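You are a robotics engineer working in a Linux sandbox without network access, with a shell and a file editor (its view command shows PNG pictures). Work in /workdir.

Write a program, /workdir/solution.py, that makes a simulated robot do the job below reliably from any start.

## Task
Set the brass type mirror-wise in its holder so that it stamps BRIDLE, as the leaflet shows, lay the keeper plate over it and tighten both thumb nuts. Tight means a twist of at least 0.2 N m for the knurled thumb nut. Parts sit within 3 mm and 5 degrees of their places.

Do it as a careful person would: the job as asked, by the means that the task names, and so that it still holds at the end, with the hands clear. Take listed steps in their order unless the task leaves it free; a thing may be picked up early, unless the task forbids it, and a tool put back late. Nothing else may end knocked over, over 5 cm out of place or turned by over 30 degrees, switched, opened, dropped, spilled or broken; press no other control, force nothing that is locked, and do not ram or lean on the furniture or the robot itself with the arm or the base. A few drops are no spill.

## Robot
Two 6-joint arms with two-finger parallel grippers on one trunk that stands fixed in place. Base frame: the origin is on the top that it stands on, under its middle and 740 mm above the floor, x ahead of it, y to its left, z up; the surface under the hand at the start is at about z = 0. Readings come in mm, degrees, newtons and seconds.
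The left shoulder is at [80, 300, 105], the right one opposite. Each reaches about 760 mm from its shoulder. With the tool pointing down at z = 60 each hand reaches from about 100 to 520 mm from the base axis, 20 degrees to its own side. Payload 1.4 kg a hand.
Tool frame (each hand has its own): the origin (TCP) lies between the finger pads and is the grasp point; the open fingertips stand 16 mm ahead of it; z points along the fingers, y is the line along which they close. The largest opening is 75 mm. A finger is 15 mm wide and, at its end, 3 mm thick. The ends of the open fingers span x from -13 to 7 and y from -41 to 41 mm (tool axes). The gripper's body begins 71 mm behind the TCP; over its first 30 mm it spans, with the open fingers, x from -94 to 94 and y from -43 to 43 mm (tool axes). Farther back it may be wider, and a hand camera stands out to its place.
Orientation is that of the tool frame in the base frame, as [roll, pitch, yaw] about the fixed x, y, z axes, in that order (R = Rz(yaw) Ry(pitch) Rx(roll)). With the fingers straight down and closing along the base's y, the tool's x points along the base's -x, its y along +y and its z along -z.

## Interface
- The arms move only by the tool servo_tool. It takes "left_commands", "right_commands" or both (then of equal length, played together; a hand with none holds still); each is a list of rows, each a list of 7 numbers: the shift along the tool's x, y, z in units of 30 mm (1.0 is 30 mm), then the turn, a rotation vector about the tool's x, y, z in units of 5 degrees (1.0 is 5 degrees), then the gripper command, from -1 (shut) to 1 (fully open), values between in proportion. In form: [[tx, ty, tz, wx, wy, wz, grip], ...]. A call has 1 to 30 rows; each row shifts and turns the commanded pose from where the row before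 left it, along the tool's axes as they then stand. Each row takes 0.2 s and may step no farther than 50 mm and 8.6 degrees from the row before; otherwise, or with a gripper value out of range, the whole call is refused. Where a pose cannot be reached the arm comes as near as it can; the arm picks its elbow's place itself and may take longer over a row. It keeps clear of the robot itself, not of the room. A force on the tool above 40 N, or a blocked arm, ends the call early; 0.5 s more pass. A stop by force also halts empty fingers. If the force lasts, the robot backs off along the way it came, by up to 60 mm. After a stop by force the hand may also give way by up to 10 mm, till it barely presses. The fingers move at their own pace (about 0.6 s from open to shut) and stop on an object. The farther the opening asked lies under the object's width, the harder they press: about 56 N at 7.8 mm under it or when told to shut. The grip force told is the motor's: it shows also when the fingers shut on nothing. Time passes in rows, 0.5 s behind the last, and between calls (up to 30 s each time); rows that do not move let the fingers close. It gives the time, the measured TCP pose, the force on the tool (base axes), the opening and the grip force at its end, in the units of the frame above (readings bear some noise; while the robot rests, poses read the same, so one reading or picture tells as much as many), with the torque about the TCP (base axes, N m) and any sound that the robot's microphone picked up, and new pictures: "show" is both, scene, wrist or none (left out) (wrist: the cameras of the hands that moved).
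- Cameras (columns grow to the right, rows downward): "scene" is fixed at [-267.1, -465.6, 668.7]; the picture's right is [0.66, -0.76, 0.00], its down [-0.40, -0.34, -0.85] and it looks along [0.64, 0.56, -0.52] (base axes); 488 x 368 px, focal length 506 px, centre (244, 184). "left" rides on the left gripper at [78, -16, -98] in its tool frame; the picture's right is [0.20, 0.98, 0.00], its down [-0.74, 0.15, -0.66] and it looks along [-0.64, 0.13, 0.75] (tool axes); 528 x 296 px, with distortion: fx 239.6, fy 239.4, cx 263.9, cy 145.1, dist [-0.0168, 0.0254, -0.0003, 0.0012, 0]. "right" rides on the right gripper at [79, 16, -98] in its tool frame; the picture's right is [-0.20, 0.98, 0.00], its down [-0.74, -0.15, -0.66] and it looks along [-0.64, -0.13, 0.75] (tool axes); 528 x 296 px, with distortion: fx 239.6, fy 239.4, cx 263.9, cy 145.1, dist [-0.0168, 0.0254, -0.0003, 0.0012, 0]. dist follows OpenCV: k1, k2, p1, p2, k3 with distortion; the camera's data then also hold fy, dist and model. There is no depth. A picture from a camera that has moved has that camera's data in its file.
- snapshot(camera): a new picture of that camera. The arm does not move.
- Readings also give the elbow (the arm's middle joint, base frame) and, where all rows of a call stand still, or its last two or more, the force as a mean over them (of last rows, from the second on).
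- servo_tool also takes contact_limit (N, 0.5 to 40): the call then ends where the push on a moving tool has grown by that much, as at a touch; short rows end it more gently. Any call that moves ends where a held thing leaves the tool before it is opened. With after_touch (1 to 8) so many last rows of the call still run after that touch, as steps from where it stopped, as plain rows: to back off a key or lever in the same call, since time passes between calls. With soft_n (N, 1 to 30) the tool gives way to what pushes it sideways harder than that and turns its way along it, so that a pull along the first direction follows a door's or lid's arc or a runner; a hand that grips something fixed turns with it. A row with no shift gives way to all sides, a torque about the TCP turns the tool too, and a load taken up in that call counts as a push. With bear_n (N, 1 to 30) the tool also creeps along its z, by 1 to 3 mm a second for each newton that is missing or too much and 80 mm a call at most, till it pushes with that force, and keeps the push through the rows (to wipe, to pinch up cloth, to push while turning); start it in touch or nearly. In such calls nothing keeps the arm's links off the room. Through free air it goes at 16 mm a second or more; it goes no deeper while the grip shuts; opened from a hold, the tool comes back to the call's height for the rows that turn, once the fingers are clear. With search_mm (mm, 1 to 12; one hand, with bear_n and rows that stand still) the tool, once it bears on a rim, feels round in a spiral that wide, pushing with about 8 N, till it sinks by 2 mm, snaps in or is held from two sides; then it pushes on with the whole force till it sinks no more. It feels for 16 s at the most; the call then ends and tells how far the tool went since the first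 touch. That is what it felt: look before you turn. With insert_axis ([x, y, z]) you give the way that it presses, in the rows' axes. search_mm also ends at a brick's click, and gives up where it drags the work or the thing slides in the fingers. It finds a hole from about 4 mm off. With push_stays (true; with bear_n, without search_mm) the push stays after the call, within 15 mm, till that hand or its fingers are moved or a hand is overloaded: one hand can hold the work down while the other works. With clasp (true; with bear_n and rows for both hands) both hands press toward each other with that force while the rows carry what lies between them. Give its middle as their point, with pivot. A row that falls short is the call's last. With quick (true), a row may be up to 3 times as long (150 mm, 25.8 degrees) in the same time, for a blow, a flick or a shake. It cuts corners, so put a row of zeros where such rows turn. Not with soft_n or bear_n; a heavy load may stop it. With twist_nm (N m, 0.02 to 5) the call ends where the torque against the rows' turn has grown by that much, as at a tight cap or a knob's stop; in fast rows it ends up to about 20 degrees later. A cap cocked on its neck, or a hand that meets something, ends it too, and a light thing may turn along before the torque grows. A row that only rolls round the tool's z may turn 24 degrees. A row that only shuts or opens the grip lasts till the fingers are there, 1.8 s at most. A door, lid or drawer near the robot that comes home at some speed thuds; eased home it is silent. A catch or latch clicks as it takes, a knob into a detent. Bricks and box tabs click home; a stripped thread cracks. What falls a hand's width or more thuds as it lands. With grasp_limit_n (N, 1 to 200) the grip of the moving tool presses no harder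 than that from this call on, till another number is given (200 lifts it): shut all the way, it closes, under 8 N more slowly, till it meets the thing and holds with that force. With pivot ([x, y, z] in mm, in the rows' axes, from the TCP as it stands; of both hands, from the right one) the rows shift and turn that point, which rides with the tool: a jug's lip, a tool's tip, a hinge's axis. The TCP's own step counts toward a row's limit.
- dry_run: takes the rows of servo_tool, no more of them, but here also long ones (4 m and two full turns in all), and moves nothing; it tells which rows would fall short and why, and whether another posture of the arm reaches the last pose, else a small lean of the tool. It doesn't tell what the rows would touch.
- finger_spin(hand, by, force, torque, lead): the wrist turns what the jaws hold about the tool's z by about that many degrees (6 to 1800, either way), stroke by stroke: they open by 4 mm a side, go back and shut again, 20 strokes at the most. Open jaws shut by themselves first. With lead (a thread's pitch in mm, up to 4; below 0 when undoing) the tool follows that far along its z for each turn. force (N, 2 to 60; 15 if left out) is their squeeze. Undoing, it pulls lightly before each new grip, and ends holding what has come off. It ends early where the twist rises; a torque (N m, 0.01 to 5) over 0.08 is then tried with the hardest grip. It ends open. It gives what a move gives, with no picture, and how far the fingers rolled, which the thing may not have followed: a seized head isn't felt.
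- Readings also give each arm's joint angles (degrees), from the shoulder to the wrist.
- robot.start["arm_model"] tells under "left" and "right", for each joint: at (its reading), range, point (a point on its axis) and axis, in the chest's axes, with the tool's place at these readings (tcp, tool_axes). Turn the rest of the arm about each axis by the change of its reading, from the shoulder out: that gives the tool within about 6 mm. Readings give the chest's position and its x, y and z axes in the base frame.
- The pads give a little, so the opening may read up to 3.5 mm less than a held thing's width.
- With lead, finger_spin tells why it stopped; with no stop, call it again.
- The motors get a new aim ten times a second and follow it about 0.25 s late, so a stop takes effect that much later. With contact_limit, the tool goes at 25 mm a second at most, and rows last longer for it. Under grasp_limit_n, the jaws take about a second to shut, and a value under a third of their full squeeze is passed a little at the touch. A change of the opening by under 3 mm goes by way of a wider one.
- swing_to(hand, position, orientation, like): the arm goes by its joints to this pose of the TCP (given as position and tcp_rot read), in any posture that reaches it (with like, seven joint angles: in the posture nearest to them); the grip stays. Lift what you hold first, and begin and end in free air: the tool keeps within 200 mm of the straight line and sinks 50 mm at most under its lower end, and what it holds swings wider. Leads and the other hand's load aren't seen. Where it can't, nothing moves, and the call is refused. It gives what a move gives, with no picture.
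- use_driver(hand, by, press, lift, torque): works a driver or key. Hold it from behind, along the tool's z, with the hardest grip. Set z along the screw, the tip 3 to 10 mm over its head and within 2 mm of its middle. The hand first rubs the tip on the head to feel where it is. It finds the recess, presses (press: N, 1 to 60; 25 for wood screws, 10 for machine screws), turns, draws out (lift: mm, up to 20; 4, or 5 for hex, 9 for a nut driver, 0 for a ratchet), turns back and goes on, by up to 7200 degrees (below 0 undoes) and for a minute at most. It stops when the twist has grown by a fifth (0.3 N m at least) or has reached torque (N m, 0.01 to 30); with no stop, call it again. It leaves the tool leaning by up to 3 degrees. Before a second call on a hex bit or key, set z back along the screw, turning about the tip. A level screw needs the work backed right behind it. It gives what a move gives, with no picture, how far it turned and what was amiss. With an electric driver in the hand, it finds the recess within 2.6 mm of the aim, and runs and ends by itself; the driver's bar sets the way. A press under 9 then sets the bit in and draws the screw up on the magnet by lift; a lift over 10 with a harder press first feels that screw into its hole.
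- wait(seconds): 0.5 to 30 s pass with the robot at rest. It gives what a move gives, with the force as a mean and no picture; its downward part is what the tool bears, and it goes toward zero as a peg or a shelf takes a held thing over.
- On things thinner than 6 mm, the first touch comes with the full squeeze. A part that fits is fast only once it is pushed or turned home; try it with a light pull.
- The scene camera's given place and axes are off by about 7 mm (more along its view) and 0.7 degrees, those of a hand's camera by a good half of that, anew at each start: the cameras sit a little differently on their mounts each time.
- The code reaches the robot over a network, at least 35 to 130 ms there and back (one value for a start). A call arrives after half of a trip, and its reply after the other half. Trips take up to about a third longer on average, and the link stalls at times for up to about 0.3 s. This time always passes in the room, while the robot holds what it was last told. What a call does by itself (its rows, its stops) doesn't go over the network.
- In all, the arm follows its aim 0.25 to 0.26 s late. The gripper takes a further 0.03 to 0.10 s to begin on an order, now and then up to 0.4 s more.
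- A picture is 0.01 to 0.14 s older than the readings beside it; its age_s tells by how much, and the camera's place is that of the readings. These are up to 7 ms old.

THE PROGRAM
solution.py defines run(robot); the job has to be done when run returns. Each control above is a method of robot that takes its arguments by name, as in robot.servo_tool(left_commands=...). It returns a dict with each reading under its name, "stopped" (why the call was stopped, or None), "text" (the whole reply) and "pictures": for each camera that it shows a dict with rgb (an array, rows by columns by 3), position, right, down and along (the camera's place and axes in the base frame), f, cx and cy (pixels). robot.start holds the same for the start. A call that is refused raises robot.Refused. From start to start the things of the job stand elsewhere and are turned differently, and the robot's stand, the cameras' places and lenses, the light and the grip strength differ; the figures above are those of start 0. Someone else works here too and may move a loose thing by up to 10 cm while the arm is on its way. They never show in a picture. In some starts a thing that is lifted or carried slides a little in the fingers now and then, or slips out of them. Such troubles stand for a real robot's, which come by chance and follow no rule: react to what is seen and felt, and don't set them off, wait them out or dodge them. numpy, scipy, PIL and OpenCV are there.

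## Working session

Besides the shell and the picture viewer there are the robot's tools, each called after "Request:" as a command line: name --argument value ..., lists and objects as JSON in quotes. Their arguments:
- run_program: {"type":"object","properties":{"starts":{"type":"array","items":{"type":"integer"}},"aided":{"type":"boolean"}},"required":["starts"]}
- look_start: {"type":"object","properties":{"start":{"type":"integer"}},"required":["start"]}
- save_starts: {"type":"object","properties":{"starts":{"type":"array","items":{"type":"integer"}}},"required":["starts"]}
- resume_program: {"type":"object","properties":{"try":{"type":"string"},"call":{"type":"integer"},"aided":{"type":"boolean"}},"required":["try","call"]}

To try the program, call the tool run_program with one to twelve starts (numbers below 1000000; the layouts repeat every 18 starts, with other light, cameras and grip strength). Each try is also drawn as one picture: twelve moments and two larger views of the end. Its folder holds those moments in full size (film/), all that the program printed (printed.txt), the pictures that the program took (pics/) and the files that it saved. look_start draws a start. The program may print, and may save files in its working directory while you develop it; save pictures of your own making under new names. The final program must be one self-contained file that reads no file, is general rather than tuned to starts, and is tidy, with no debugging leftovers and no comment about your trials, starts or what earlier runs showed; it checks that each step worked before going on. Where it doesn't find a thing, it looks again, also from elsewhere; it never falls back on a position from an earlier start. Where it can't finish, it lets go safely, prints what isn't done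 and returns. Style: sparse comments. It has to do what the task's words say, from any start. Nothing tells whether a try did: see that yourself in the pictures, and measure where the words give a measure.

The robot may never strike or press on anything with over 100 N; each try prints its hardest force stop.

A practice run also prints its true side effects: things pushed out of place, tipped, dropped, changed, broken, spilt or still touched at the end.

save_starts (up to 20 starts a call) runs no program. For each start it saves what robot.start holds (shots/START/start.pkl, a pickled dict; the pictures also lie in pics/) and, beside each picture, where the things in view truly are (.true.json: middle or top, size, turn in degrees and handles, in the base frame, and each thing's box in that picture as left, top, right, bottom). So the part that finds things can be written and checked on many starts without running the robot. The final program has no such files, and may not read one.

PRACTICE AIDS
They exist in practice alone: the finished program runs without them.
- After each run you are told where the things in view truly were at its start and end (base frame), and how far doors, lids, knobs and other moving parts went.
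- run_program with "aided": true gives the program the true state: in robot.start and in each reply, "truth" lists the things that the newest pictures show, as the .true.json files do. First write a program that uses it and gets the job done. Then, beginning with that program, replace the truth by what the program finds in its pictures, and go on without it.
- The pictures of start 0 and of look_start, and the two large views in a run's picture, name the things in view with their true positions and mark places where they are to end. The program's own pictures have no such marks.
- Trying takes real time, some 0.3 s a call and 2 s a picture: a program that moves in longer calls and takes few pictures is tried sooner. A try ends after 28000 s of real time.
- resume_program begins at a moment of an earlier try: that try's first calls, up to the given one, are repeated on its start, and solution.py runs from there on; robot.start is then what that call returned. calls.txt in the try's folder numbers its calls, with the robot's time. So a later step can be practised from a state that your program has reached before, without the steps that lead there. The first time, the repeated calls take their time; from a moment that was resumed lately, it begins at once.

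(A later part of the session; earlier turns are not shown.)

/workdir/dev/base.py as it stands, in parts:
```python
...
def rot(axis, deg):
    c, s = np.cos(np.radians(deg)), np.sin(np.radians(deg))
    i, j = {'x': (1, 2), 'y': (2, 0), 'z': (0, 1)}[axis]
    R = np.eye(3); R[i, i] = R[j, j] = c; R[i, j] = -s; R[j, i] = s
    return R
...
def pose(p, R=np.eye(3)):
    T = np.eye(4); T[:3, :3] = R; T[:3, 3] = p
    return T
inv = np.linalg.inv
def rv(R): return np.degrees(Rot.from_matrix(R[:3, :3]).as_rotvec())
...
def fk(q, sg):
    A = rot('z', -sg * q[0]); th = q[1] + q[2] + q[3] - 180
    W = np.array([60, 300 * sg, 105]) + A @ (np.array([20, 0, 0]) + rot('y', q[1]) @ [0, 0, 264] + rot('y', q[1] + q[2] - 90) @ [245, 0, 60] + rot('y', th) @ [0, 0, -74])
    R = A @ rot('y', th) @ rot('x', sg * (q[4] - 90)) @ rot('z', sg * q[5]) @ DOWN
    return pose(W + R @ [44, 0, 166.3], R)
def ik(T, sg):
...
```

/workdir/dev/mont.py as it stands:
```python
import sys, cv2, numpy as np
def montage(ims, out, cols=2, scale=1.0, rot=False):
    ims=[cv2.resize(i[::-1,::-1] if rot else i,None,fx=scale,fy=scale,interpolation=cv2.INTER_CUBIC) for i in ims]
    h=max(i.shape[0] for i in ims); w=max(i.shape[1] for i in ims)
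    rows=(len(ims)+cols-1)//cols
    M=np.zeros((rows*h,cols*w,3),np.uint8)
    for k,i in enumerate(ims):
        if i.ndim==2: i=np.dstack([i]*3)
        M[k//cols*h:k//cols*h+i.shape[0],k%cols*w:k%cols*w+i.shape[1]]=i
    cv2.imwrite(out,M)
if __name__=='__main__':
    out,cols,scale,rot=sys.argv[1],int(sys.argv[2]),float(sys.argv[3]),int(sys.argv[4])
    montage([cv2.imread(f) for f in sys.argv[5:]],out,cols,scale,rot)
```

View /workdir/pics/m.png

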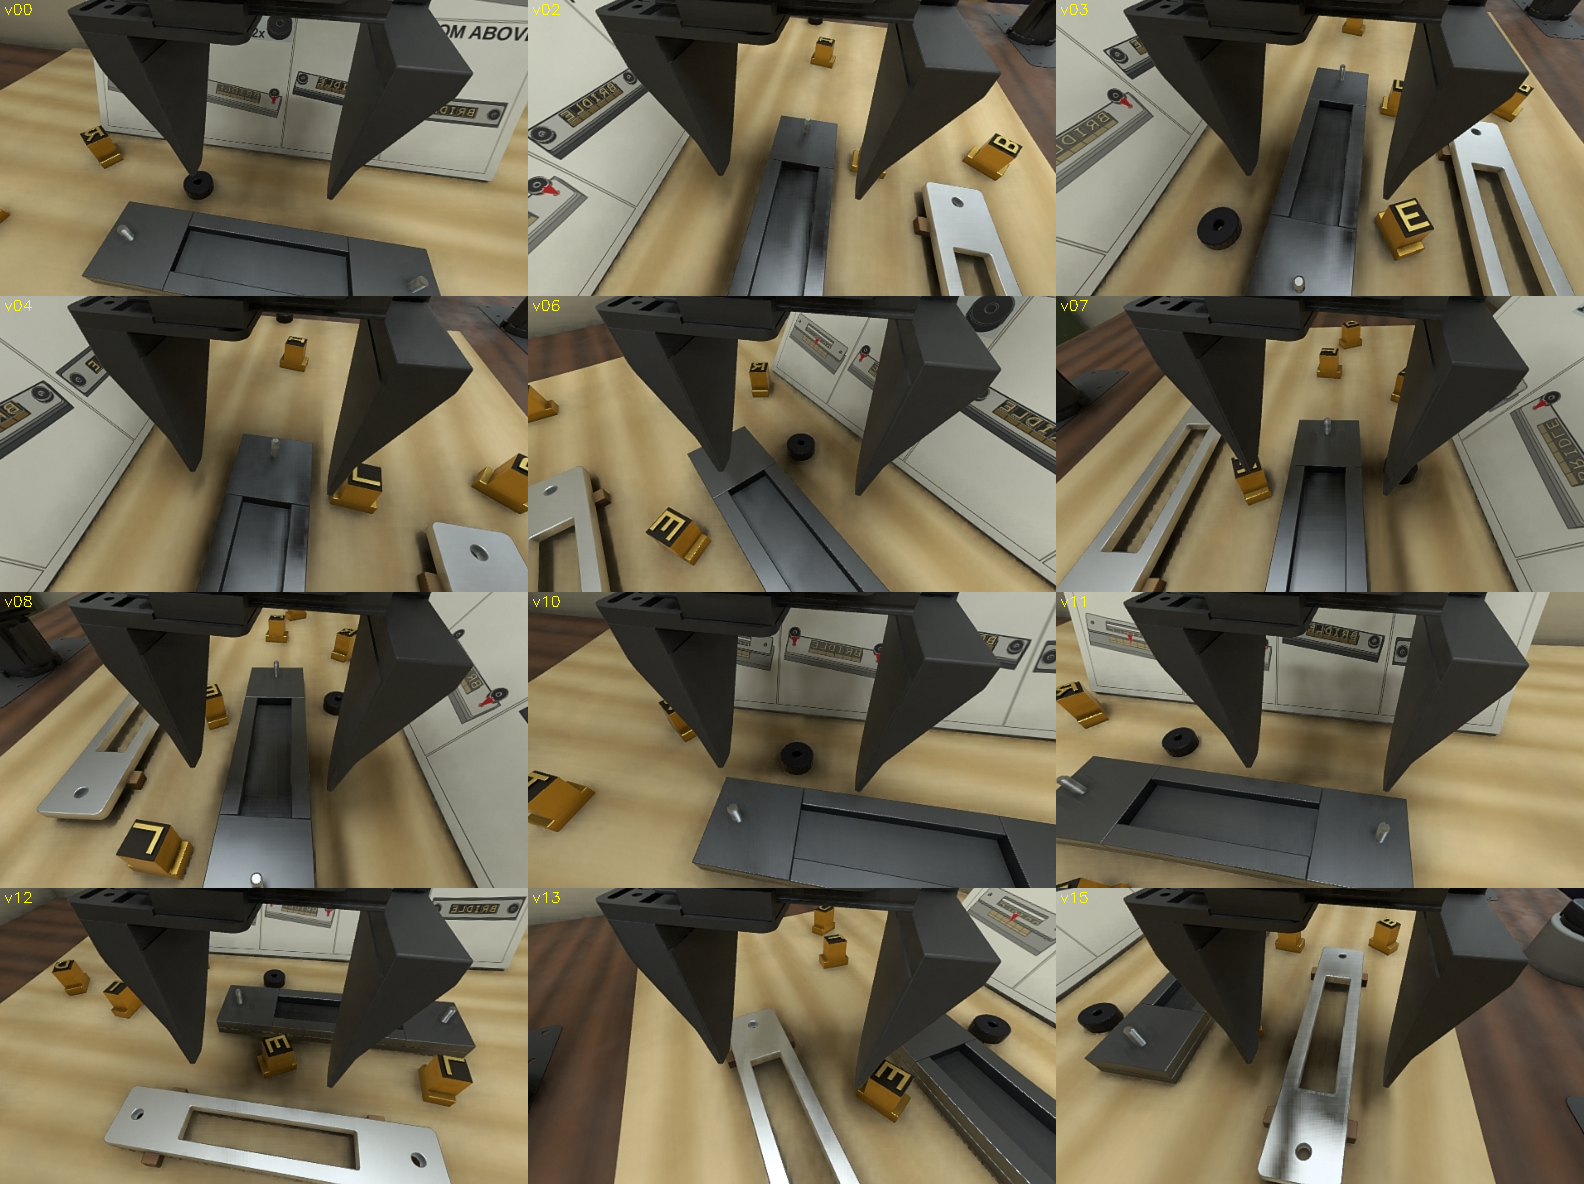

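```bash
cd /workdir; cat > dev/vis0.py <<'E'
import sys; sys.path.insert(0,'/workdir/dev')
from base import *
from mont import montage
class View:
    def __init__(s, pic):
        s.rgb = pic['rgb']; s.f = np.array([pic['f'], pic.get('fy', pic['f'])]); s.c = np.array([pic['cx'], pic['cy']]) - 0.5
        s.k = np.array(pic.get('dist', np.zeros(5)))
        U, _, V = np.linalg.svd(np.array([pic['right'], pic['down'], pic['along']]).T)
        s.T = pose(pic['position'], U @ V)
        s.img = np.sqrt(s.rgb.astype(np.float32) / 255 + 0.01)
        s.mask = np.zeros(s.rgb.shape[:2], np.uint8)
    def pix(s, P):
        z = np.maximum(P[..., 2], 1); x, y = P[..., 0] / z, P[..., 1] / z
        r = np.minimum(x * x + y * y, 2.0); k1, k2, p1, p2, _ = s.k; g = 1 + k1 * r + k2 * r * r
        return np.stack([x * g + 2 * p1 * x * y + p2 * (r + 2 * x * x), y * g + p1 * (r + 2 * y * y) + 2 * p2 * x * y], -1) * s.f + s.c
    def ray(s, uv):
        K = np.array([[s.f[0], 0, s.c[0]], [0, s.f[1], s.c[1]], [0, 0, 1]])
        n = cv2.undistortPoints(np.array(uv, float).reshape(-1, 1, 2), K, s.k).reshape(-1, 2)
        return np.c_[n, np.ones(len(n))]
def tf(T, P): return np.asarray(P) @ T[:3, :3].T + T[:3, 3]
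def load(path):
    r = pickle.load(open(path, 'rb')); v = View(list(r['pictures'].values())[0]); v.r = r
    return v
def rectify(v, M, x0, x1, y0, y1, z, ppm):
    X, Y = np.meshgrid(np.arange(x0, x1, 1 / ppm), np.arange(y1, y0, -1 / ppm))
    uv = v.pix(tf(M, np.stack([X, Y, X * 0 + z], -1))).astype(np.float32)
    return cv2.remap(v.rgb, uv[..., 0], uv[..., 1], cv2.INTER_CUBIC)
def crop(v, x0, y0, w, h, k):
    im = v.rgb[::-1, ::-1, ::-1][y0:y0 + h, x0:x0 + w]
    im = (255 * (im / 255.) ** 0.7).astype(np.uint8)
    im = cv2.resize(im, None, fx=k, fy=k, interpolation=cv2.INTER_CUBIC)
    return im
E
python3 - <<'E'
import sys; sys.path.insert(0,'/workdir/dev')
from vis0 import *
R='/workdir/runs/004_start0/'
a=crop(load(R+'v10.pkl'),150,130,200,150,4)
b=crop(load(R+'v12.pkl'),200,80,200,150,4)
c=crop(load(R+'v17.pkl'),160,130,200,150,4)
d=crop(load(R+'v15.pkl'),20,90,300,205,2.66)
montage([a,b,c,d],'/workdir/pics/m.png',2)
E
```

```text
(no output)
```

View /workdir/pics/m.png

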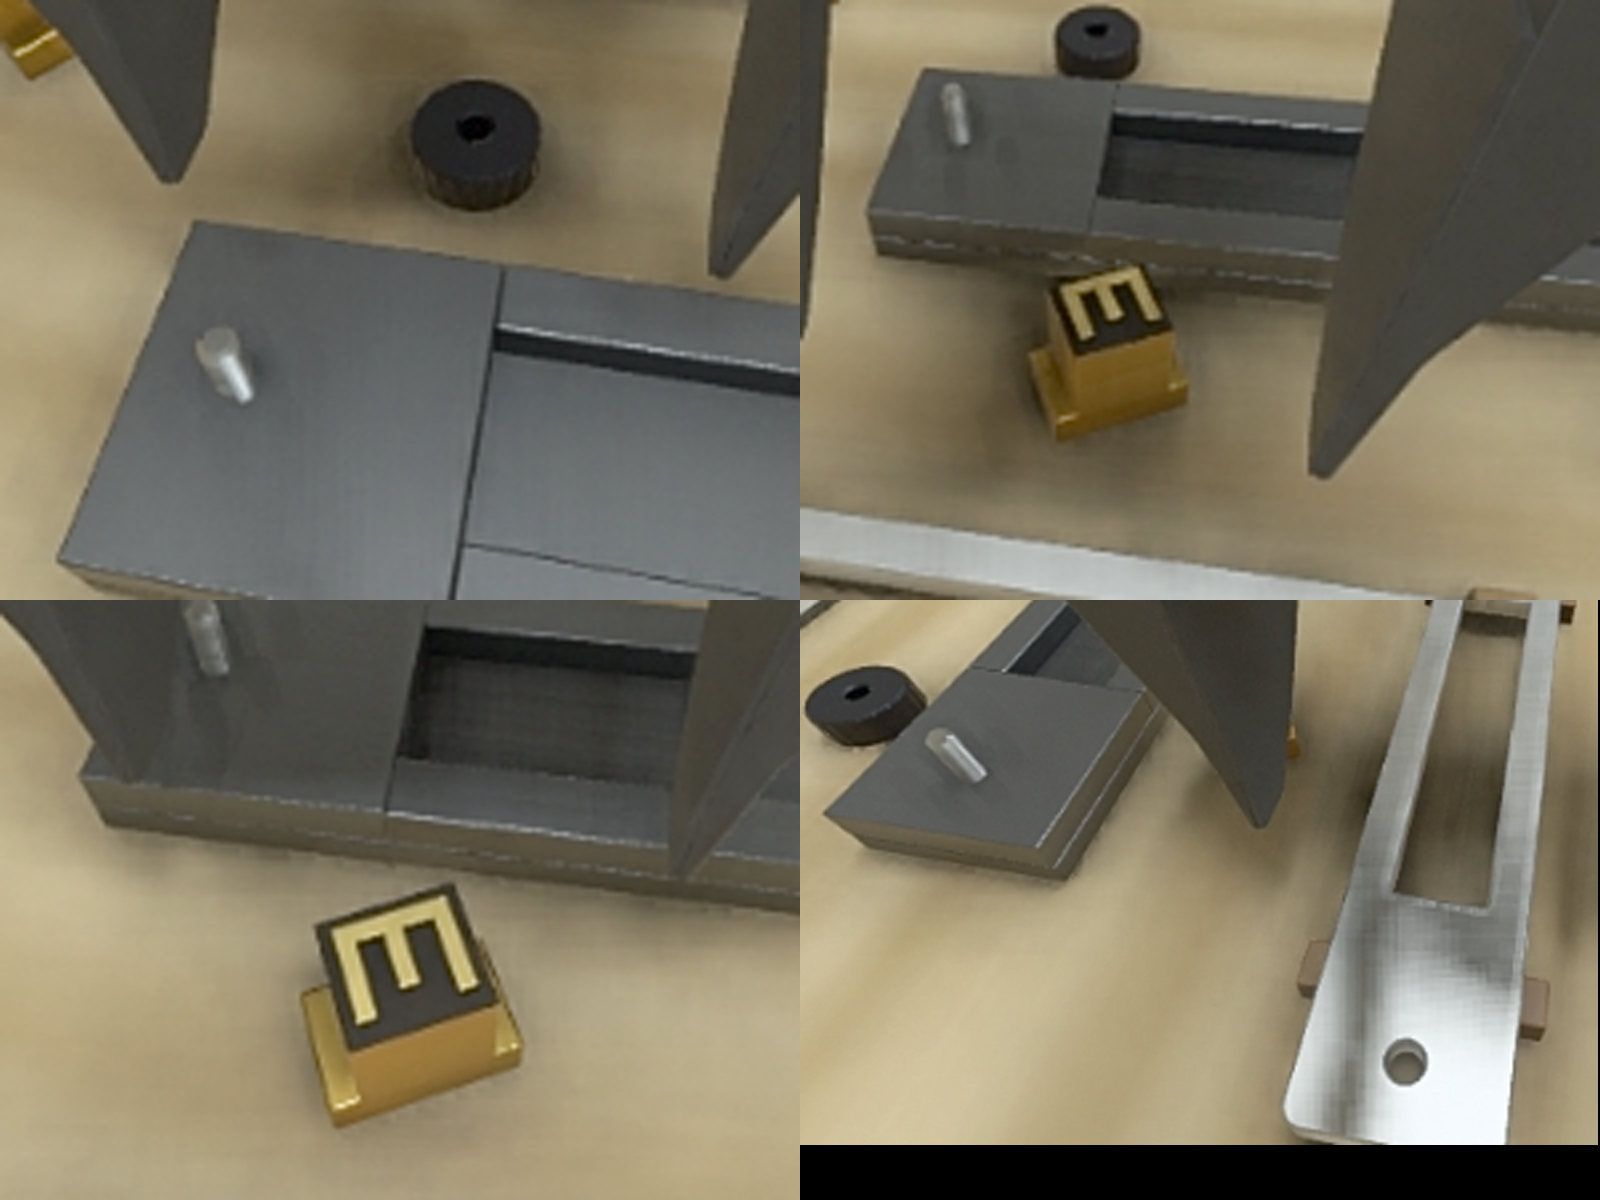

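```bash
cd /workdir; cat > dev/fit0.py <<'E'
import sys; sys.path.insert(0,'/workdir/dev')
from vis0 import *
from scipy.optimize import least_squares
def seg(a, b, step=2.5, trim=1.0, n=None):
    a, b = np.array(a, float), np.array(b, float); L = np.linalg.norm(b - a); d = (b - a) / L
    n = n or max(1, int(round((L - 2 * trim) / step)))
    t = trim + (np.arange(n) + .5) / n * (L - 2 * trim)
    return np.c_[a + t[:, None] * d, np.tile(d, (n, 1))]
def rect(x, y, z, nx, ny, trim=1.0):
    return [seg((-x, s * y, z), (x, s * y, z), trim=trim, n=nx) for s in (1, -1)] + [seg((s * x, -y, z), (s * x, y, z), trim=trim, n=ny) for s in (1, -1)]
def posts(x, y, z0, z1, n): return [seg((a * x, b * y, z0), (a * x, b * y, z1), n=n) for a in (1, -1) for b in (1, -1)]
def ring(c, r, n=16):
    t = np.arange(n) * 2 * np.pi / n
    return np.c_[c[0] + r * np.cos(t), c[1] + r * np.sin(t), 0 * t + c[2], -np.sin(t), np.cos(t), 0 * t]
def flanks(c, r, z1, eye, n):
    d = eye[:2] - c[:2]; a = np.arctan2(d[1], d[0]); b = np.arccos(min(1, r / np.linalg.norm(d)))
    return [seg((c[0] + r * np.cos(t), c[1] + r * np.sin(t), c[2]), (c[0] + r * np.cos(t), c[1] + r * np.sin(t), z1), n=n) for t in (a + b, a - b)]
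def hidden(P, eye, boxes, eps=0.3):
    out = np.zeros(len(P), bool); d = eye - P; d[np.abs(d) < 1e-9] = 1e-9
    for lo, hi in boxes:
        a, b = (np.array(lo) + eps - P) / d, (np.array(hi) - eps - P) / d
        t0, t1 = np.minimum(a, b).max(1), np.maximum(a, b).min(1)
        out |= (t1 > np.maximum(t0, 0)) & (t0 < 1)
    return out
G = dict(hx=118, hy=29, hz=16, px=61, py=16.5, pz=8, sx=97, sr=3, sz=34, kx=116, ky=23, kz=8, k0=10, qx=61, qy=12, ox=97, orr=4.5,
         bx=10, by=16, fz=8, ty=11, tz=32, nr=13, nz=12, nh=3.5)
def holder(g, eye):
    S = rect(g['hx'], g['hy'], g['hz'], 50, 14) + rect(g['hx'], g['hy'], 0, 50, 14) + posts(g['hx'], g['hy'], 0, g['hz'], 4) + rect(g['px'], g['py'], g['hz'], 30, 8) + rect(g['px'], g['py'], g['pz'], 30, 8)
    for s in (1, -1): S += flanks(np.array([s * g['sx'], 0, g['hz']]), g['sr'], g['sz'], eye, 6)
    B = [((-g['hx'], -g['hy'], 0), (g['hx'], g['hy'], g['pz']))]
    for s in (1, -1):
        for a, b in (((s * g['px'], -g['hy'], 0), (s * g['hx'], g['hy'], g['hz'])), ((-g['hx'], s * g['py'], 0), (g['hx'], s * g['hy'], g['hz']))):
            B.append((np.minimum(a, b), np.maximum(a, b)))
    return np.vstack(S), B
def plate(g, eye):
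    S = rect(g['kx'], g['ky'], g['k0'] + g['kz'], 50, 10, 7) + rect(g['kx'], g['ky'], g['k0'], 50, 10, 7) + rect(g['qx'], g['qy'], g['k0'] + g['kz'], 30, 6) + rect(g['qx'], g['qy'], g['k0'], 30, 6)
    S += [ring((s * g['ox'], 0, g['k0'] + g['kz']), g['orr']) for s in (1, -1)]
    B = []
    for s in (1, -1):
        for a, b in (((s * g['qx'], -g['ky'], g['k0']), (s * g['kx'], g['ky'], g['k0'] + g['kz'])), ((-g['kx'], s * g['qy'], g['k0']), (g['kx'], s * g['ky'], g['k0'] + g['kz']))):
            B.append((np.minimum(a, b), np.maximum(a, b)))
    return np.vstack(S), B
def block(g, eye):
    S = rect(g['bx'], g['by'], 0, 7, 10) + rect(g['bx'], g['ty'], g['tz'], 7, 8) + posts(g['bx'], g['ty'], g['fz'], g['tz'], 8) + posts(g['bx'], g['by'], 0, g['fz'], 3)
    for s in (1, -1):
        S += [seg((-g['bx'], s * g['by'], g['fz']), (g['bx'], s * g['by'], g['fz']), n=7)]
        S += [seg((a * g['bx'], s * g['ty'], g['fz']), (a * g['bx'], s * g['by'], g['fz']), n=2, trim=.7) for a in (1, -1)]
    return np.vstack(S), [((-g['bx'], -g['by'], 0), (g['bx'], g['by'], g['fz'])), ((-g['bx'], -g['ty'], 0), (g['bx'], g['ty'], g['tz']))]
def nut(g, eye):
    a = ring((0, 0, 0), g['nr'], 24); b = ring((0, 0, g['nz']), g['nr'], 24)
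    k = (a[:, :2] * (eye[:2] - a[:, :2])).sum(1) > 0
    S = np.vstack([np.where(k[:, None], a, b), ring((0, 0, g['nz']), g['nh'], 8)] + flanks(np.zeros(3), g['nr'], g['nz'], eye, 3))
    return S, [((-9, -9, 0), (9, 9, g['nz']))]
def things(truth):
    out = []
    for t in truth:
        m = holder if 'holder' in t['name'] else plate if 'plate' in t['name'] else block if 'block' in t['name'] else nut if 'nut' in t['name'] else None
        if m: out.append((m, pose([*t['centre'][:2], 9], rot('z', t['yaw'])), t['name']))
    return out
def world(th, g, eye, vis=True):
    S, own = [], []
    parts = [(m(g, tf(inv(T), eye)), T) for m, T, _ in th]
    for i, ((s, B), T) in enumerate(parts):
        S.append(np.c_[tf(T, s[:, :3]), s[:, 3:] @ T[:3, :3].T]); own += [i] * len(s)
    S = np.vstack(S)
    if not vis: return S
    h = np.zeros(len(S), bool)
    for (s, B), T in parts: h |= hidden(tf(inv(T), S[:, :3]), tf(inv(T), eye), B)
    return S, ~h, np.array(own)
def project(v, C, S):
    P = tf(inv(C), S[:, :3]); uv = v.pix(P); t = v.pix(tf(inv(C), S[:, :3] + 0.5 * S[:, 3:])) - uv
    L = np.linalg.norm(t, axis=1); t /= L[:, None] + 1e-9
    H, W = v.mask.shape
    good = (P[:, 2] > 30) & (uv[:, 0] > 3) & (uv[:, 0] < W - 4) & (uv[:, 1] > 3) & (uv[:, 1] < H - 4) & (np.hypot(P[:, 0], P[:, 1]) < 1.4 * P[:, 2]) & (L * P[:, 2] / v.f[0] > 0.12)
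    i = np.clip(uv, 0, [W - 1, H - 1]).astype(int); good &= v.mask[i[:, 1], i[:, 0]] == 0
    return uv, np.c_[-t[:, 1], t[:, 0]], good
def sample(img, uv): return cv2.remap(img, uv[..., 0].astype(np.float32), uv[..., 1].astype(np.float32), cv2.INTER_LINEAR, borderMode=cv2.BORDER_REPLICATE)
def find(v, uv, n, reach):
    s = np.arange(-reach - 1, reach + 1.01, .25); t = np.c_[n[:, 1], -n[:, 0]]
    p = sum(sample(v.img, uv[:, None] + s[None, :, None] * n[:, None] + k * t[:, None]) for k in (-1, 0, 1)) / 3
    g = np.linalg.norm(p[:, 6:] - p[:, :-6], axis=2); s = s[3:-3]
    pk = (g[:, 1:-1] >= g[:, :-2]) & (g[:, 1:-1] > g[:, 2:])
    sc = pk * np.minimum(g[:, 1:-1], .25) * np.exp(-.5 * (s[1:-1] / (0.6 * reach)) ** 2)
    i = sc.argmax(1) + 1; r = np.arange(len(i)); a, b, c = g[r, i - 1], g[r, i], g[r, i + 1]
    return s[i] + .25 * np.clip(.5 * (a - c) / np.minimum(a - 2 * b + c, -1e-9), -1, 1), np.clip((b - .03) / .12, 0, 1) * (sc.max(1) > 0)
def delta(x): return pose(x[:3], Rot.from_rotvec(np.radians(x[3:6])).as_matrix())
def coarse(v, C, S, R=30):
    b = cv2.GaussianBlur(v.img, (0, 0), 1.2); gx, gy = cv2.Sobel(b, -1, 1, 0) / 8, cv2.Sobel(b, -1, 0, 1) / 8
    best = (-1, None)
    d = np.stack(np.meshgrid(np.arange(-R, R + 1, 1.5), np.arange(-R, R + 1, 1.5)), -1).reshape(-1, 2)
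    gx[v.mask > 0] = 0; gy[v.mask > 0] = 0
    for rz_ in (-4, -2, 0, 2, 4):
        C1 = C @ delta([0, 0, 0, 0, 0, rz_]); uv, n, good = project(v, C1, S); uv, n = uv[good], n[good]
        q = uv[None] + d[:, None]
        sc = np.minimum(np.linalg.norm(sample(gx, q) * n[None, :, :1] + sample(gy, q) * n[None, :, 1:], axis=2), .05).mean(1)
        i = sc.argmax()
        if sc[i] > best[0]: best = sc[i], C1 @ delta([0, 0, 0, np.degrees(d[i, 1] / v.f[0] / 1.1), -np.degrees(d[i, 0] / v.f[0] / 1.15), 0])
    return best[1]
def refine(v, C, th, g, reaches=(6, 4, 3, 2, 2, 1.5)):
    for reach in reaches:
        S, vis, own = world(th, g, C[:3, 3]); uv, n, good = project(v, C, S); k = np.flatnonzero(good & vis)
        d, w = find(v, uv[k], n[k], reach); tgt = uv[k] + d[:, None] * n[k]
        f = lambda x: np.r_[w * ((v.pix(tf(inv(C @ delta(x)), S[k, :3])) - tgt) * n[k]).sum(1), x[:3] * .05]
        res = least_squares(f, np.zeros(6), loss='cauchy', f_scale=reach / 4); C = C @ delta(res.x)
    return C, (k, tgt, n[k], w, res.fun[:-3])
def overlay(v, C, S, k=2):
    im = cv2.resize((255 * (v.rgb[..., ::-1] / 255.) ** .7).astype(np.uint8), None, fx=k, fy=k, interpolation=cv2.INTER_CUBIC)
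    uv, n, good = project(v, C, S)
    for p in uv[good]: cv2.circle(im, tuple(np.round(((p + .5) * k - .5) * 8).astype(int)), 6, (0, 0, 255), -1, cv2.LINE_AA, 3)
    return im[::-1, ::-1].copy()
def openmask(v, side):
    m = np.zeros((296, 528), np.uint8)
    for p in ([(60, 0), (60, 20), (95, 80), (185, 182), (203, 182), (215, 45), (262, 48), (262, 0)], [(260, 0), (260, 28), (355, 28), (322, 170), (324, 208), (340, 208), (385, 160), (470, 105), (482, 70), (425, 0)]):
        cv2.fillPoly(m, [np.array(p)], 1)
    v.mask = (m[::-1, ::-1] if side == 'left' else m[::-1]).copy()
E
cat > dev/t1.py <<'E'
from fit0 import *
import json
th = things(json.load(open('/workdir/shots/0/pics/000_scene.true.json'))['things'])
out = {}; ims = []
for i in list(range(20))+[28,29]:
    v = load(f'/workdir/runs/004_start0/v{i:02d}.pkl'); openmask(v, v.r['side'])
    S, vis, own = world(th, G, v.T[:3, 3]); C = coarse(v, v.T, S[vis][::2])
    C, info = refine(v, C, th, G); out[i] = C
    Tt = C @ inv(v.T) @ v.r['T']
    print(i, 'cam', C[:3, 3] - v.T[:3, 3], 'rot', rv(C @ inv(v.T)), 'tcp', Tt[:3, 3] - v.r['T'][:3, 3], len(info[0]), np.median(np.abs(info[4][info[3] > .5])).round(2))
    S, vis, own = world(th, G, C[:3, 3])
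    if i in (3, 6, 12, 17): ims.append(overlay(v, C, S[vis]))
pickle.dump(out, open('/workdir/dev/cams0.pkl', 'wb'))
montage(ims, '/workdir/pics/m.png', 2, 0.75)
E
cd dev; time python3 t1.py
```

```text
0 cam [ 0.42  3.64 -3.63] rot [ 2.07  0.31 -2.1 ] tcp [ 0.44  3.87 -3.58] 334 0.22
1 cam [9.37 5.76 1.25] rot [ 1.34  2.46 -1.98] tcp [ 3.69  5.66 -2.72] 414 0.33
2 cam [ 1.36  5.63 -5.13] rot [ 0.62 -0.4  -2.02] tcp [-0.65  6.18 -5.85] 516 0.29
3 cam [-0.32  1.84 -3.61] rot [ 0.91 -0.88 -2.21] tcp [-1.73  2.84 -4.58] 664 0.28
4 cam [6.63 2.69 0.54] rot [ 1.55  1.43 -2.11] tcp [ 1.34  4.84 -1.89] 383 0.31
5 cam [ 3.38  7.67 -8.16] rot [-1.06  1.36 -2.1 ] tcp [-1.43  7.38 -5.92] 582 0.38
6 cam [ 2.08  4.11 -2.15] rot [ 1.62  2.2  -2.48] tcp [ 1.3   4.91 -1.95] 563 0.33
7 cam [ 2.16  2.58 -4.82] rot [ 1.4   2.85 -2.25] tcp [ 0.65  5.34 -2.27] 631 0.26
8 cam [ 2.58  2.66 -5.64] rot [ 2.03  2.32 -2.03] tcp [ 1.62  6.45 -2.28] 690 0.44
9 cam [ 1.32  3.54 -2.39] rot [ 0.54  2.63 -2.09] tcp [-0.1   4.88 -1.07] 591 0.28
10 cam [ 0.17  1.76 -2.39] rot [ 2.07 -0.08 -1.81] tcp [ 0.88  2.73 -1.61] 312 0.33
11 cam [ 0.33  5.26 -5.32] rot [ 2.23 -0.53 -2.17] tcp [ 1.79  5.81 -3.95] 407 0.27
12 cam [9.85 1.89 4.65] rot [ 2.11  3.4  -2.2 ] tcp [4.62 2.69 0.85] 863 0.47
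13 cam [ 0.36  0.75 -0.58] rot [ 0.51  0.67 -1.53] tcp [ 1.31  0.94 -0.19] 573 0.41
14 cam [4.2  4.38 4.94] rot [ 2.07  0.07 -2.04] tcp [1.37 7.42 2.18] 640 0.43
15 cam [ 7.15 -1.72  5.29] rot [ 2.02  2.04 -2.22] tcp [0.68 1.34 2.23] 579 0.31
16 cam [3.89 3.16 5.07] rot [ 2.62 -1.01 -2.09] tcp [2.86 7.1  1.88] 436 0.39
17 cam [ 5.16  2.82 -0.35] rot [ 1.77  1.69 -2.39] tcp [ 2.97  2.65 -2.1 ] 555 0.43
18 cam [6.02 5.35 1.02] rot [ 2.76  2.21 -2.63] tcp [ 2.99  6.54 -1.16] 573 0.39
19 cam [4.4  1.85 0.13] rot [ 4.39  0.7  -1.67] tcp [3.81 7.17 0.79] 712 0.33
28 cam [-7.09  0.36 -7.95] rot [ 1.46 -0.6   0.4 ] tcp [-7.17  2.04 -5.12] 416 0.36
29 cam [-4.55  0.16 -9.29] rot [1.53 0.51 0.  ] tcp [-5.08  1.73 -6.81] 726 0.28
real	0m7.251s
user	0m7.356s
sys	0m0.448s
```

View /workdir/pics/m.png

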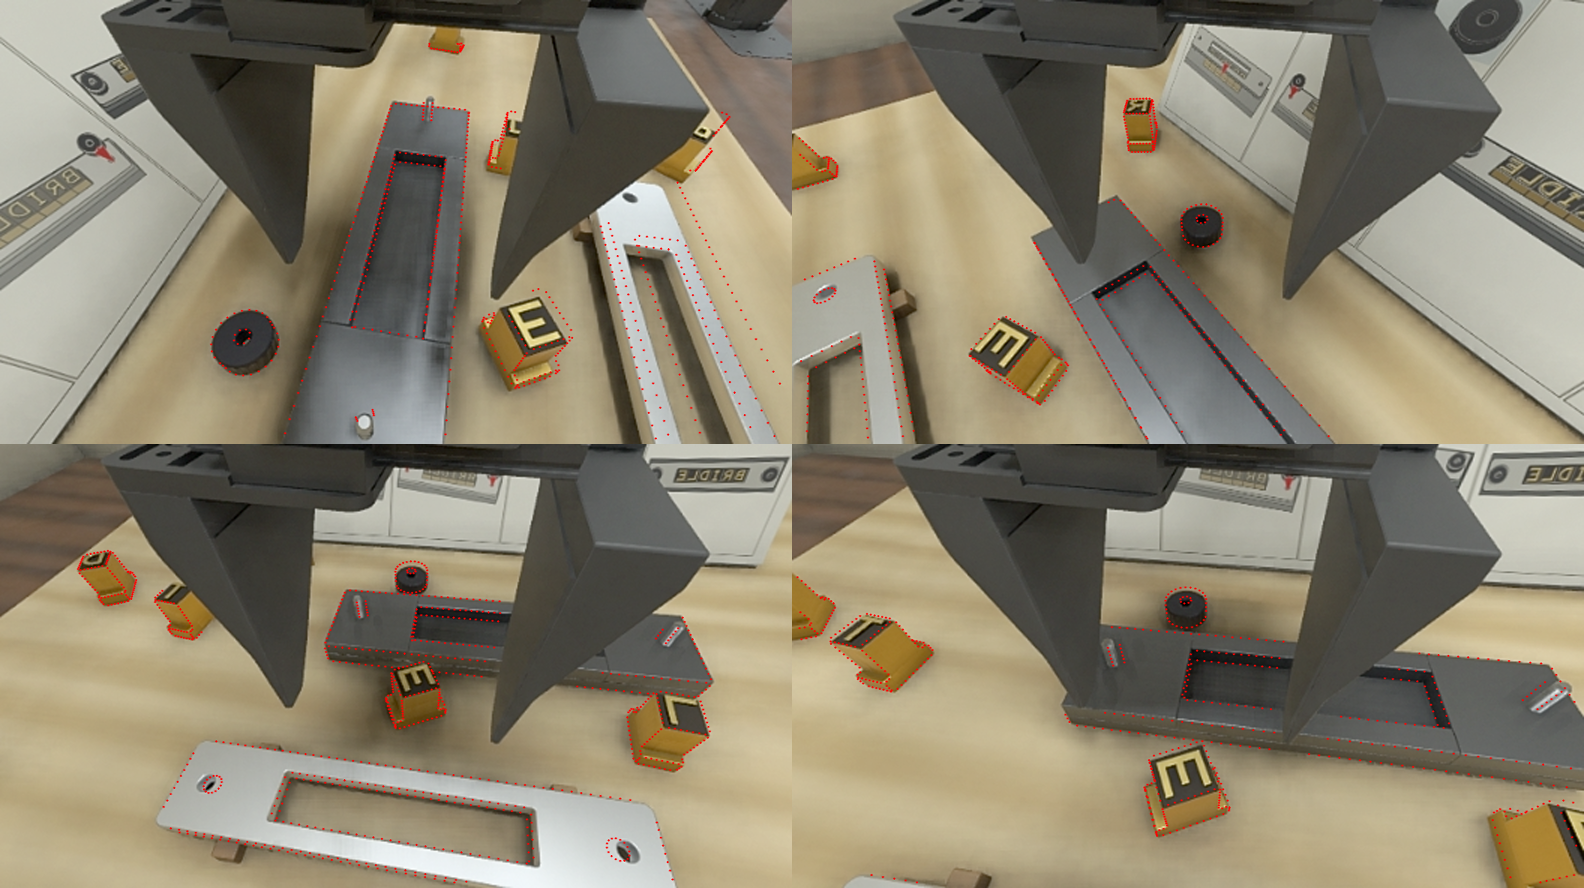

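```bash
cd /workdir; cat > dev/t2.py <<'E'
from fit0 import *
import json
th0 = things(json.load(open('/workdir/shots/0/pics/000_scene.true.json'))['things'])
ids = list(range(20))+[28,29]
V = {}
for i in ids:
    V[i] = load(f'/workdir/runs/004_start0/v{i:02d}.pkl'); openmask(V[i], V[i].r['side'])
g = dict(G); g.update(hz=14, pz=6, sx=100, ox=100, qy=11.5, ty=11, tz=32)
cams = {}
for i in ids:
    v = V[i]
    S, vis, own = world(th0, g, v.T[:3, 3]); cams[i] = refine(v, coarse(v, v.T, S[vis][::2]), th0, g, (8, 8, 6, 6, 4, 4))[0]
keys = [k for k in g if k not in ('sz',)]
fixed = dict(hx=118, hy=29, kx=116, ky=23, kz=8, k0=10, bx=10, by=16, nz=12)
dob = np.zeros((len(th0), 3))
def TH(d): return [(m, pose([*e[:2], 0]) @ T @ pose([0, 0, 0], rot('z', e[2])), n) for (m, T, n), e in zip(th0, d)]
for it, reach in enumerate((6, 6, 5, 5, 4, 4, 3, 3, 2, 2, 2, 1.5, 1.5, 1.5)):
    nG = len(keys); nO = dob.size; N = nG + nO + 6 * len(ids); H = np.zeros((N, N)); b = np.zeros(N); allr = []
    for j, i in enumerate(ids):
        v, C = V[i], cams[i]; th = TH(dob); eye = C[:3, 3]
        S, vis, own = world(th, g, eye); uv, n, good = project(v, C, S); k = np.flatnonzero(good & vis)
        d, w = find(v, uv[k], n[k], reach); w = w / np.sqrt(1 + (d / (reach / 3)) ** 2); allr.append(d[w > .3])
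        f = lambda C, P: ((v.pix(tf(inv(C), P)) - uv[k]) * n[k]).sum(1)
        J = np.zeros((len(k), N))
        for a, key in enumerate(keys):
            J[:, a] = f(C, world(th, dict(g, **{key: g[key] + .01}), eye, False)[k, :3]) / .01
        P = S[k, :3]; cen = np.array([t[1][:3, 3] for t in th])[own[k]]
        for a, dP in enumerate((P * 0 + [1, 0, 0], P * 0 + [0, 1, 0], np.cross([0, 0, np.radians(1)], P - cen))):
            J[np.arange(len(k)), nG + own[k] * 3 + a] = f(C, P + .01 * dP) / .01
        for a in range(6): J[:, nG + nO + 6 * j + a] = f(C @ delta(np.eye(6)[a] * .01), P) / .01
        J *= w[:, None]; H += J.T @ J; b += J.T @ (w * d)
    for a, key in enumerate(keys):
        H[a, a] += .1
        if key in fixed: H[a, a] += 30; b[a] += 30 * (fixed[key] - g[key])
    for a in range(nO): H[nG + a, nG + a] += 100; b[nG + a] -= 100 * dob.ravel()[a]
    x = np.linalg.solve(H + np.eye(N) * 1e-2, b)
    for a, key in enumerate(keys): g[key] += x[a]
    dob += x[nG:nG + nO].reshape(-1, 3)
    for j, i in enumerate(ids): cams[i] = cams[i] @ delta(x[nG + nO + 6 * j:][:6])
    if it in (3, 6): 
        for i in ids: cams[i] = refine(V[i], cams[i], TH(dob), g, (8, 6, 4, 3))[0]
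print(np.median(np.abs(np.concatenate(allr))), {k: round(float(x), 2) for k, x in g.items()}); print(dob.T)
ims = []
for i in ids:
    v = V[i]; C = cams[i]; Tt = C @ inv(v.T) @ v.r['T']
    print(i, 'cam', C[:3, 3] - v.T[:3, 3], 'rot', rv(C @ inv(v.T)), 'tcp', Tt[:3, 3] - v.r['T'][:3, 3])
    S, vis, own = world(TH(dob), g, C[:3, 3])
    if i in (3, 6, 12, 17): ims.append(overlay(v, C, S[vis]))
pickle.dump((cams, g, dob), open('/workdir/dev/cams0.pkl', 'wb'))
montage(ims, '/workdir/pics/m.png', 2, 0.75)
E
cd dev; time python3 t2.py
```

```text
0.21651433035731316 {'hx': 118.01, 'hy': 28.93, 'hz': 19.06, 'px': 61.59, 'py': 16.81, 'pz': 9.72, 'sx': 100.12, 'sr': 2.8, 'sz': 34.0, 'kx': 115.79, 'ky': 22.64, 'kz': 7.92, 'k0': 9.61, 'qx': 62.34, 'qy': 12.73, 'ox': 100.2, 'orr': 4.34, 'bx': 9.77, 'by': 15.75, 'fz': 9.63, 'ty': 10.83, 'tz': 31.5, 'nr': 13.0, 'nz': 11.36, 'nh': 3.06}
[[-0.04  0.02 -0.02 -0.02  0.04 -0.01 -0.02 -0.06 -0.    0.02  0.09  0.01 -0.  ]
 [-0.03 -0.02 -0.    0.01 -0.01  0.03 -0.   -0.02 -0.    0.02  0.03 -0.    0.01]
 [ 0.   -0.02  0.    0.   -0.03 -0.01  0.01  0.   -0.   -0.01  0.02 -0.    0.  ]]
0 cam [6.87 4.56 1.92] rot [ 1.77  2.29 -2.11] tcp [ 3.6   4.4  -0.99]
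1 cam [8.01 4.17 3.16] rot [ 1.8   1.91 -2.02] tcp [ 3.25  4.77 -0.5 ]
2 cam [7.98 1.92 1.8 ] rot [ 1.8   1.79 -2.06] tcp [ 2.15  4.6  -0.96]
3 cam [ 0.66  3.14 -3.52] rot [ 0.41 -0.6  -2.22] tcp [-1.25  3.28 -3.91]
4 cam [7.65 1.38 2.1 ] rot [ 1.94  1.5  -2.31] tcp [ 1.98  4.18 -0.86]
5 cam [ 5.4  -0.34 -1.33] rot [ 1.69  1.92 -2.32] tcp [-0.56  4.22 -1.89]
6 cam [ 3.7   3.86 -0.87] rot [ 1.5   2.44 -2.3 ] tcp [ 2.29  4.6  -1.  ]
7 cam [ 1.41  3.45 -4.92] rot [ 1.36  2.76 -2.35] tcp [ 0.18  6.15 -2.45]
8 cam [ 2.32  6.13 -5.84] rot [ 1.87  2.38 -2.1 ] tcp [ 1.36  9.66 -2.71]
9 cam [ 1.33  3.32 -3.13] rot [ 0.68  2.77 -2.18] tcp [-0.18  4.91 -1.59]
10 cam [6.94 4.68 2.55] rot [ 1.14  2.34 -1.99] tcp [ 3.53  3.93 -0.27]
11 cam [5.49 6.13 0.82] rot [ 1.94  1.51 -2.26] tcp [ 3.55  6.19 -0.81]
12 cam [6.17 4.49 2.49] rot [ 1.59  2.07 -2.3 ] tcp [3.29 4.15 0.2 ]
13 cam [-5.6   5.18 -1.82] rot [-0.39 -1.23 -1.86] tcp [-0.96  3.6  -1.76]
14 cam [-1.99  2.82  2.87] rot [ 1.93 -2.03 -2.03] tcp [-1.18  5.54  0.92]
15 cam [6.42 1.17 1.87] rot [ 1.15  1.81 -2.23] tcp [ 0.34  2.68 -0.03]
16 cam [-0.17  4.25  3.47] rot [ 2.33 -2.49 -2.08] tcp [1.35 7.63 1.12]
17 cam [5.74 3.7  2.39] rot [ 1.36  1.91 -2.36] tcp [3.14 2.89 0.23]
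18 cam [ 7.11  5.69 -0.09] rot [ 2.36  1.53 -2.17] tcp [ 5.12  6.78 -1.48]
19 cam [ 7.45  7.74 -1.8 ] rot [ 2.97  1.04 -2.2 ] tcp [ 6.39  9.94 -2.19]
28 cam [-5.14  2.08 -4.31] rot [ 0.9  -0.09  0.5 ] tcp [-5.69  3.56 -3.04]
29 cam [-2.27 -0.09 -1.98] rot [ 0.81  1.94 -0.07] tcp [-4.17  0.71 -1.74]
real	0m46.141s
user	1m17.886s
sys	0m0.540s
```

View /workdir/pics/m.png

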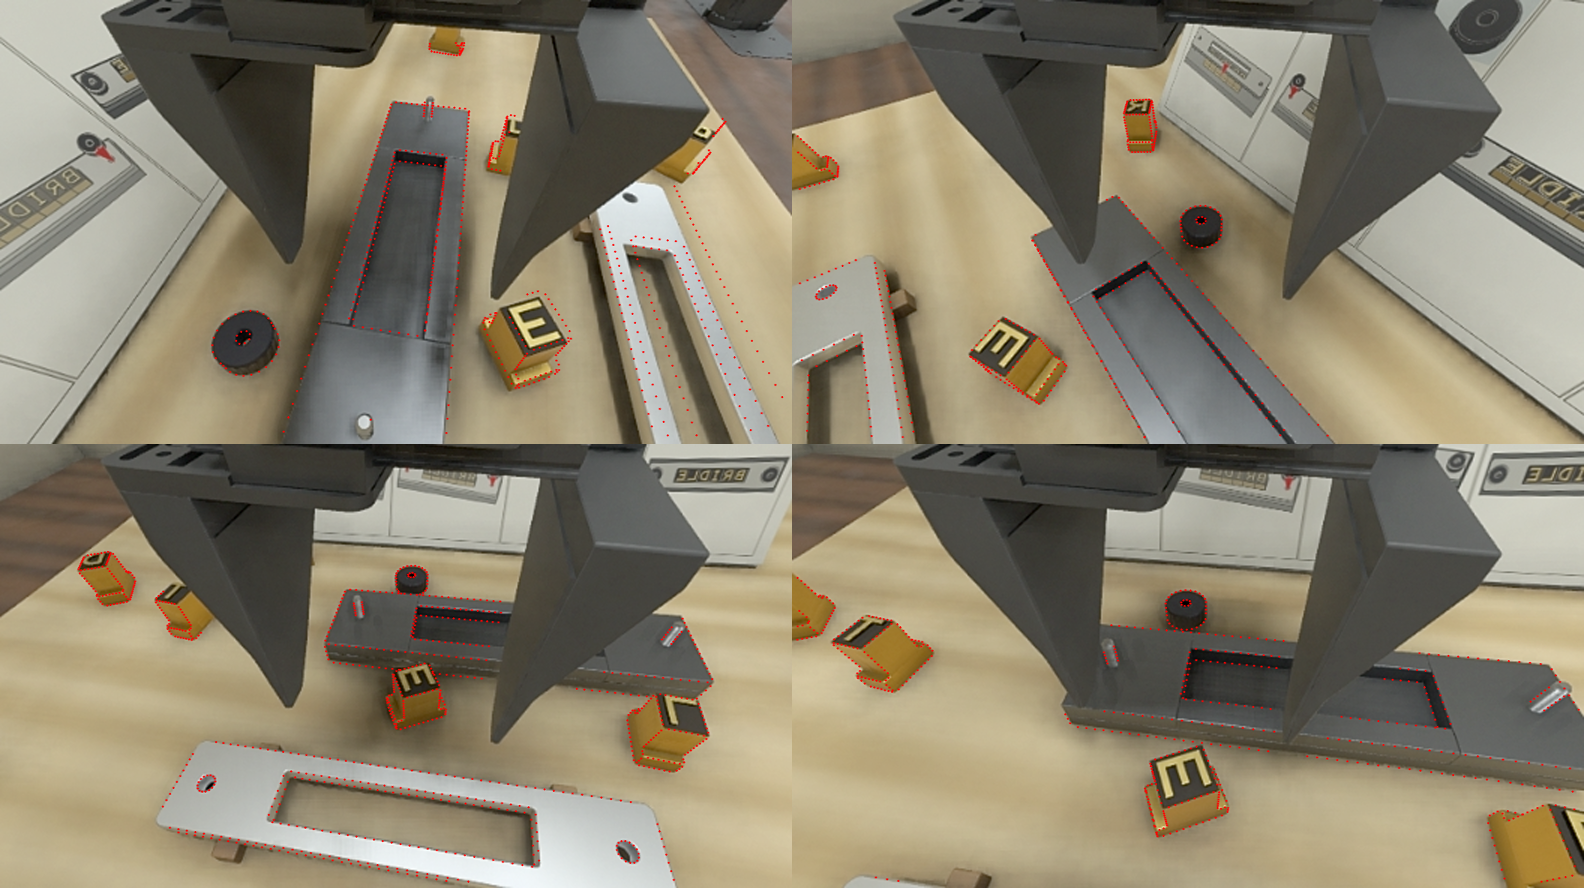

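```bash
cd /workdir; cat > dev/t3.py <<'E'
from fit0 import *
cams, g, dob = pickle.load(open('/workdir/dev/cams0.pkl', 'rb'))
ids = [i for i in range(20) if i not in eval(sys.argv[1])]
V = {i: load(f'/workdir/runs/004_start0/v{i:02d}.pkl') for i in range(25)}
X0 = np.mean([inv(V[i].r['T']) @ V[i].T for i in (2, 7, 0)], 0); U, _, W = np.linalg.svd(X0[:3, :3]); X0[:3, :3] = U @ W; X0[:3, 3] = [78.5, -16.3, -98.1]
print(repr(X0.round(4).tolist()))
def model(x, T):
    q = ik(T, 1); r2 = np.sin(np.radians(q[1])); r3 = np.cos(np.radians(q[1] + q[2] - 90 - 14))
    return fk(q + x[:6] + [0, x[12] * (r2 + .5 * r3), x[13] * r3, 0, 0, 0], 1) @ X0 @ delta(x[6:12])
def res(x):
    o = []
    for i in ids:
        D = inv(cams[i]) @ model(x, V[i].r['T']); o += [*D[:3, 3], *(rv(D) * 2.5)]
    return np.r_[o, x[:6] / 6, x[6:9] / 6, x[9:12] / 1, x[12:] / 3]
r = least_squares(res, np.zeros(14), loss='soft_l1'); print(r.x)
for i, e in zip(ids, r.fun[:6 * len(ids)].reshape(-1, 6)):
    M = model(r.x, V[i].r['T']); A = inv(V[i].r['T']) @ M; 
    print(i, (cams[i][:3, 3] - M[:3, 3]), rv(cams[i] @ inv(M)), 'tcp', (cams[i] @ inv(X0) - M @ inv(X0))[:3, 3])
pickle.dump({i: model(r.x, V[i].r['T']) for i in V}, open('/workdir/dev/seed.pkl', 'wb'))
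E
cd dev; python3 t3.py "(3,5,8,13,14,16)" | head -2
python3 - <<'E'
s=open('t2.py').read()
s=s.replace("ids = list(range(20))+[28,29]","ids = list(range(23))")
s=s.replace("g.update(hz=14, pz=6, sx=100, ox=100, qy=11.5, ty=11, tz=32)","g.update(hz=19, pz=10, px=61.5, py=16.8, sx=100, ox=100, qx=62.3, qy=12.7, fz=10, ty=11, tz=32, nh=3); seed=pickle.load(open('seed.pkl','rb'))")
s=s.replace("coarse(v, v.T, S[vis][::2]), th0, g, (8, 8, 6, 6, 4, 4)","seed[i], th0, g, (4, 4, 3, 3)").replace("(6, 6, 5, 5, 4, 4, 3, 3, 2, 2, 2, 1.5, 1.5, 1.5)","(3,3,2,2,1.5,1.5,1.5)").replace("if it in (3, 6)","if 0").replace("    print(i, 'cam'","    if 0: print(i, 'cam'")
open('t2.py','w').write(s)
E
export OMP_NUM_THREADS=1 OPENBLAS_NUM_THREADS=1; python3 t2.py; python3 t3.py "()"
```

```text
[[0.2036, -0.7388, -0.6424, 78.5], [0.9791, 0.1536, 0.1337, -16.3], [-0.0001, -0.6562, 0.7546, -98.1], [0.0, 0.0, 0.0, 1.0]]
[-0.37  3.86  0.22 -0.1   0.54 -2.39 -2.   10.17 -9.98 -0.14  0.1   0.33 -1.36 -0.2 ]
0.1936438214033842 {'hx': 117.98, 'hy': 28.92, 'hz': 19.15, 'px': 61.55, 'py': 16.75, 'pz': 9.9, 'sx': 100.12, 'sr': 2.78, 'sz': 34.0, 'kx': 115.74, 'ky': 22.55, 'kz': 7.9, 'k0': 9.45, 'qx': 62.32, 'qy': 12.68, 'ox': 100.1, 'orr': 4.33, 'bx': 9.78, 'by': 15.77, 'fz': 9.69, 'ty': 10.83, 'tz': 31.51, 'nr': 13.03, 'nz': 11.4, 'nh': 3.09}
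[[-0.04  0.02 -0.02 -0.03  0.05  0.   -0.02 -0.06 -0.    0.03  0.08 -0.    0.  ]
 [-0.04  0.01  0.    0.01  0.    0.01 -0.   -0.01  0.    0.01  0.02 -0.    0.  ]
 [ 0.   -0.02  0.    0.   -0.03 -0.01  0.01 -0.   -0.   -0.01  0.01 -0.   -0.  ]]
[[0.2036, -0.7388, -0.6424, 78.5], [0.9791, 0.1536, 0.1337, -16.3], [-0.0001, -0.6562, 0.7546, -98.1], [0.0, 0.0, 0.0, 1.0]]
[-0.41  3.55  0.33 -0.27  0.56 -2.41 -2.15  9.98 -9.53 -0.16  0.08  0.32 -1.27 -0.03]
0 [ 1.65 -1.57  1.48] [0.05 0.59 0.04] tcp [ 0.66 -1.41  0.64]
1 [ 0.65 -0.08  1.52] [0.15 0.62 0.14] tcp [-0.29  0.35  0.69]
2 [0.35 1.   0.61] [0.37 0.42 0.15] tcp [-0.18  1.69  0.04]
3 [ 0.27 -1.25  0.48] [-0.05  0.22 -0.03] tcp [-0.14 -1.34  0.5 ]
4 [1.3  0.27 0.19] [ 0.26  0.33 -0.01] tcp [ 0.71  0.73 -0.23]
5 [-0.9  -0.08 -0.43] [ 0.21  0.27 -0.13] tcp [-1.51  0.38 -0.46]
6 [ 0.47 -2.18  0.76] [ 0.1   0.27 -0.14] tcp [ 0.17 -2.12  0.67]
7 [-1.06 -1.9   0.24] [ 0.09  0.11 -0.11] tcp [-1.08 -1.73  0.39]
8 [0.46 1.15 0.4 ] [0.28 0.13 0.08] tcp [0.13 1.6  0.83]
9 [ 0.29 -2.57  0.52] [-0.11 -0.11  0.01] tcp [ 0.46 -2.76  0.34]
10 [ 2.25 -2.21  1.42] [-0.18  0.35  0.16] tcp [ 1.6  -2.32  0.9 ]
11 [ 0.35 -0.26  0.85] [ 0.16  0.08 -0.09] tcp [ 0.22 -0.12  0.77]
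12 [-1.04 -0.3  -1.17] [-0.17 -0.39 -0.1 ] tcp [-0.32 -0.74 -0.7 ]
13 [-0.66 -0.37 -1.65] [-0.37 -0.95 -0.16] tcp [ 1.17 -1.05 -1.76]
14 [ 0.2   3.2  -2.16] [-0.31 -0.46  0.13] tcp [ 1.19  2.69 -1.67]
15 [-0.22  0.15 -3.32] [-0.46 -0.57 -0.04] tcp [ 0.74 -0.66 -2.63]
16 [ 2.14  3.66 -1.71] [-0.07 -0.29  0.05] tcp [ 2.72  3.55 -1.55]
17 [ 1.6  -2.28  0.33] [-0.17 -0.26 -0.14] tcp [ 2.08 -2.77  0.62]
18 [ 1.86  0.21 -0.  ] [0.41 0.04 0.02] tcp [1.78 0.95 0.05]
19 [ 1.87  3.69 -1.81] [ 0.49 -0.23 -0.  ] tcp [ 2.27  4.54 -1.35]
```

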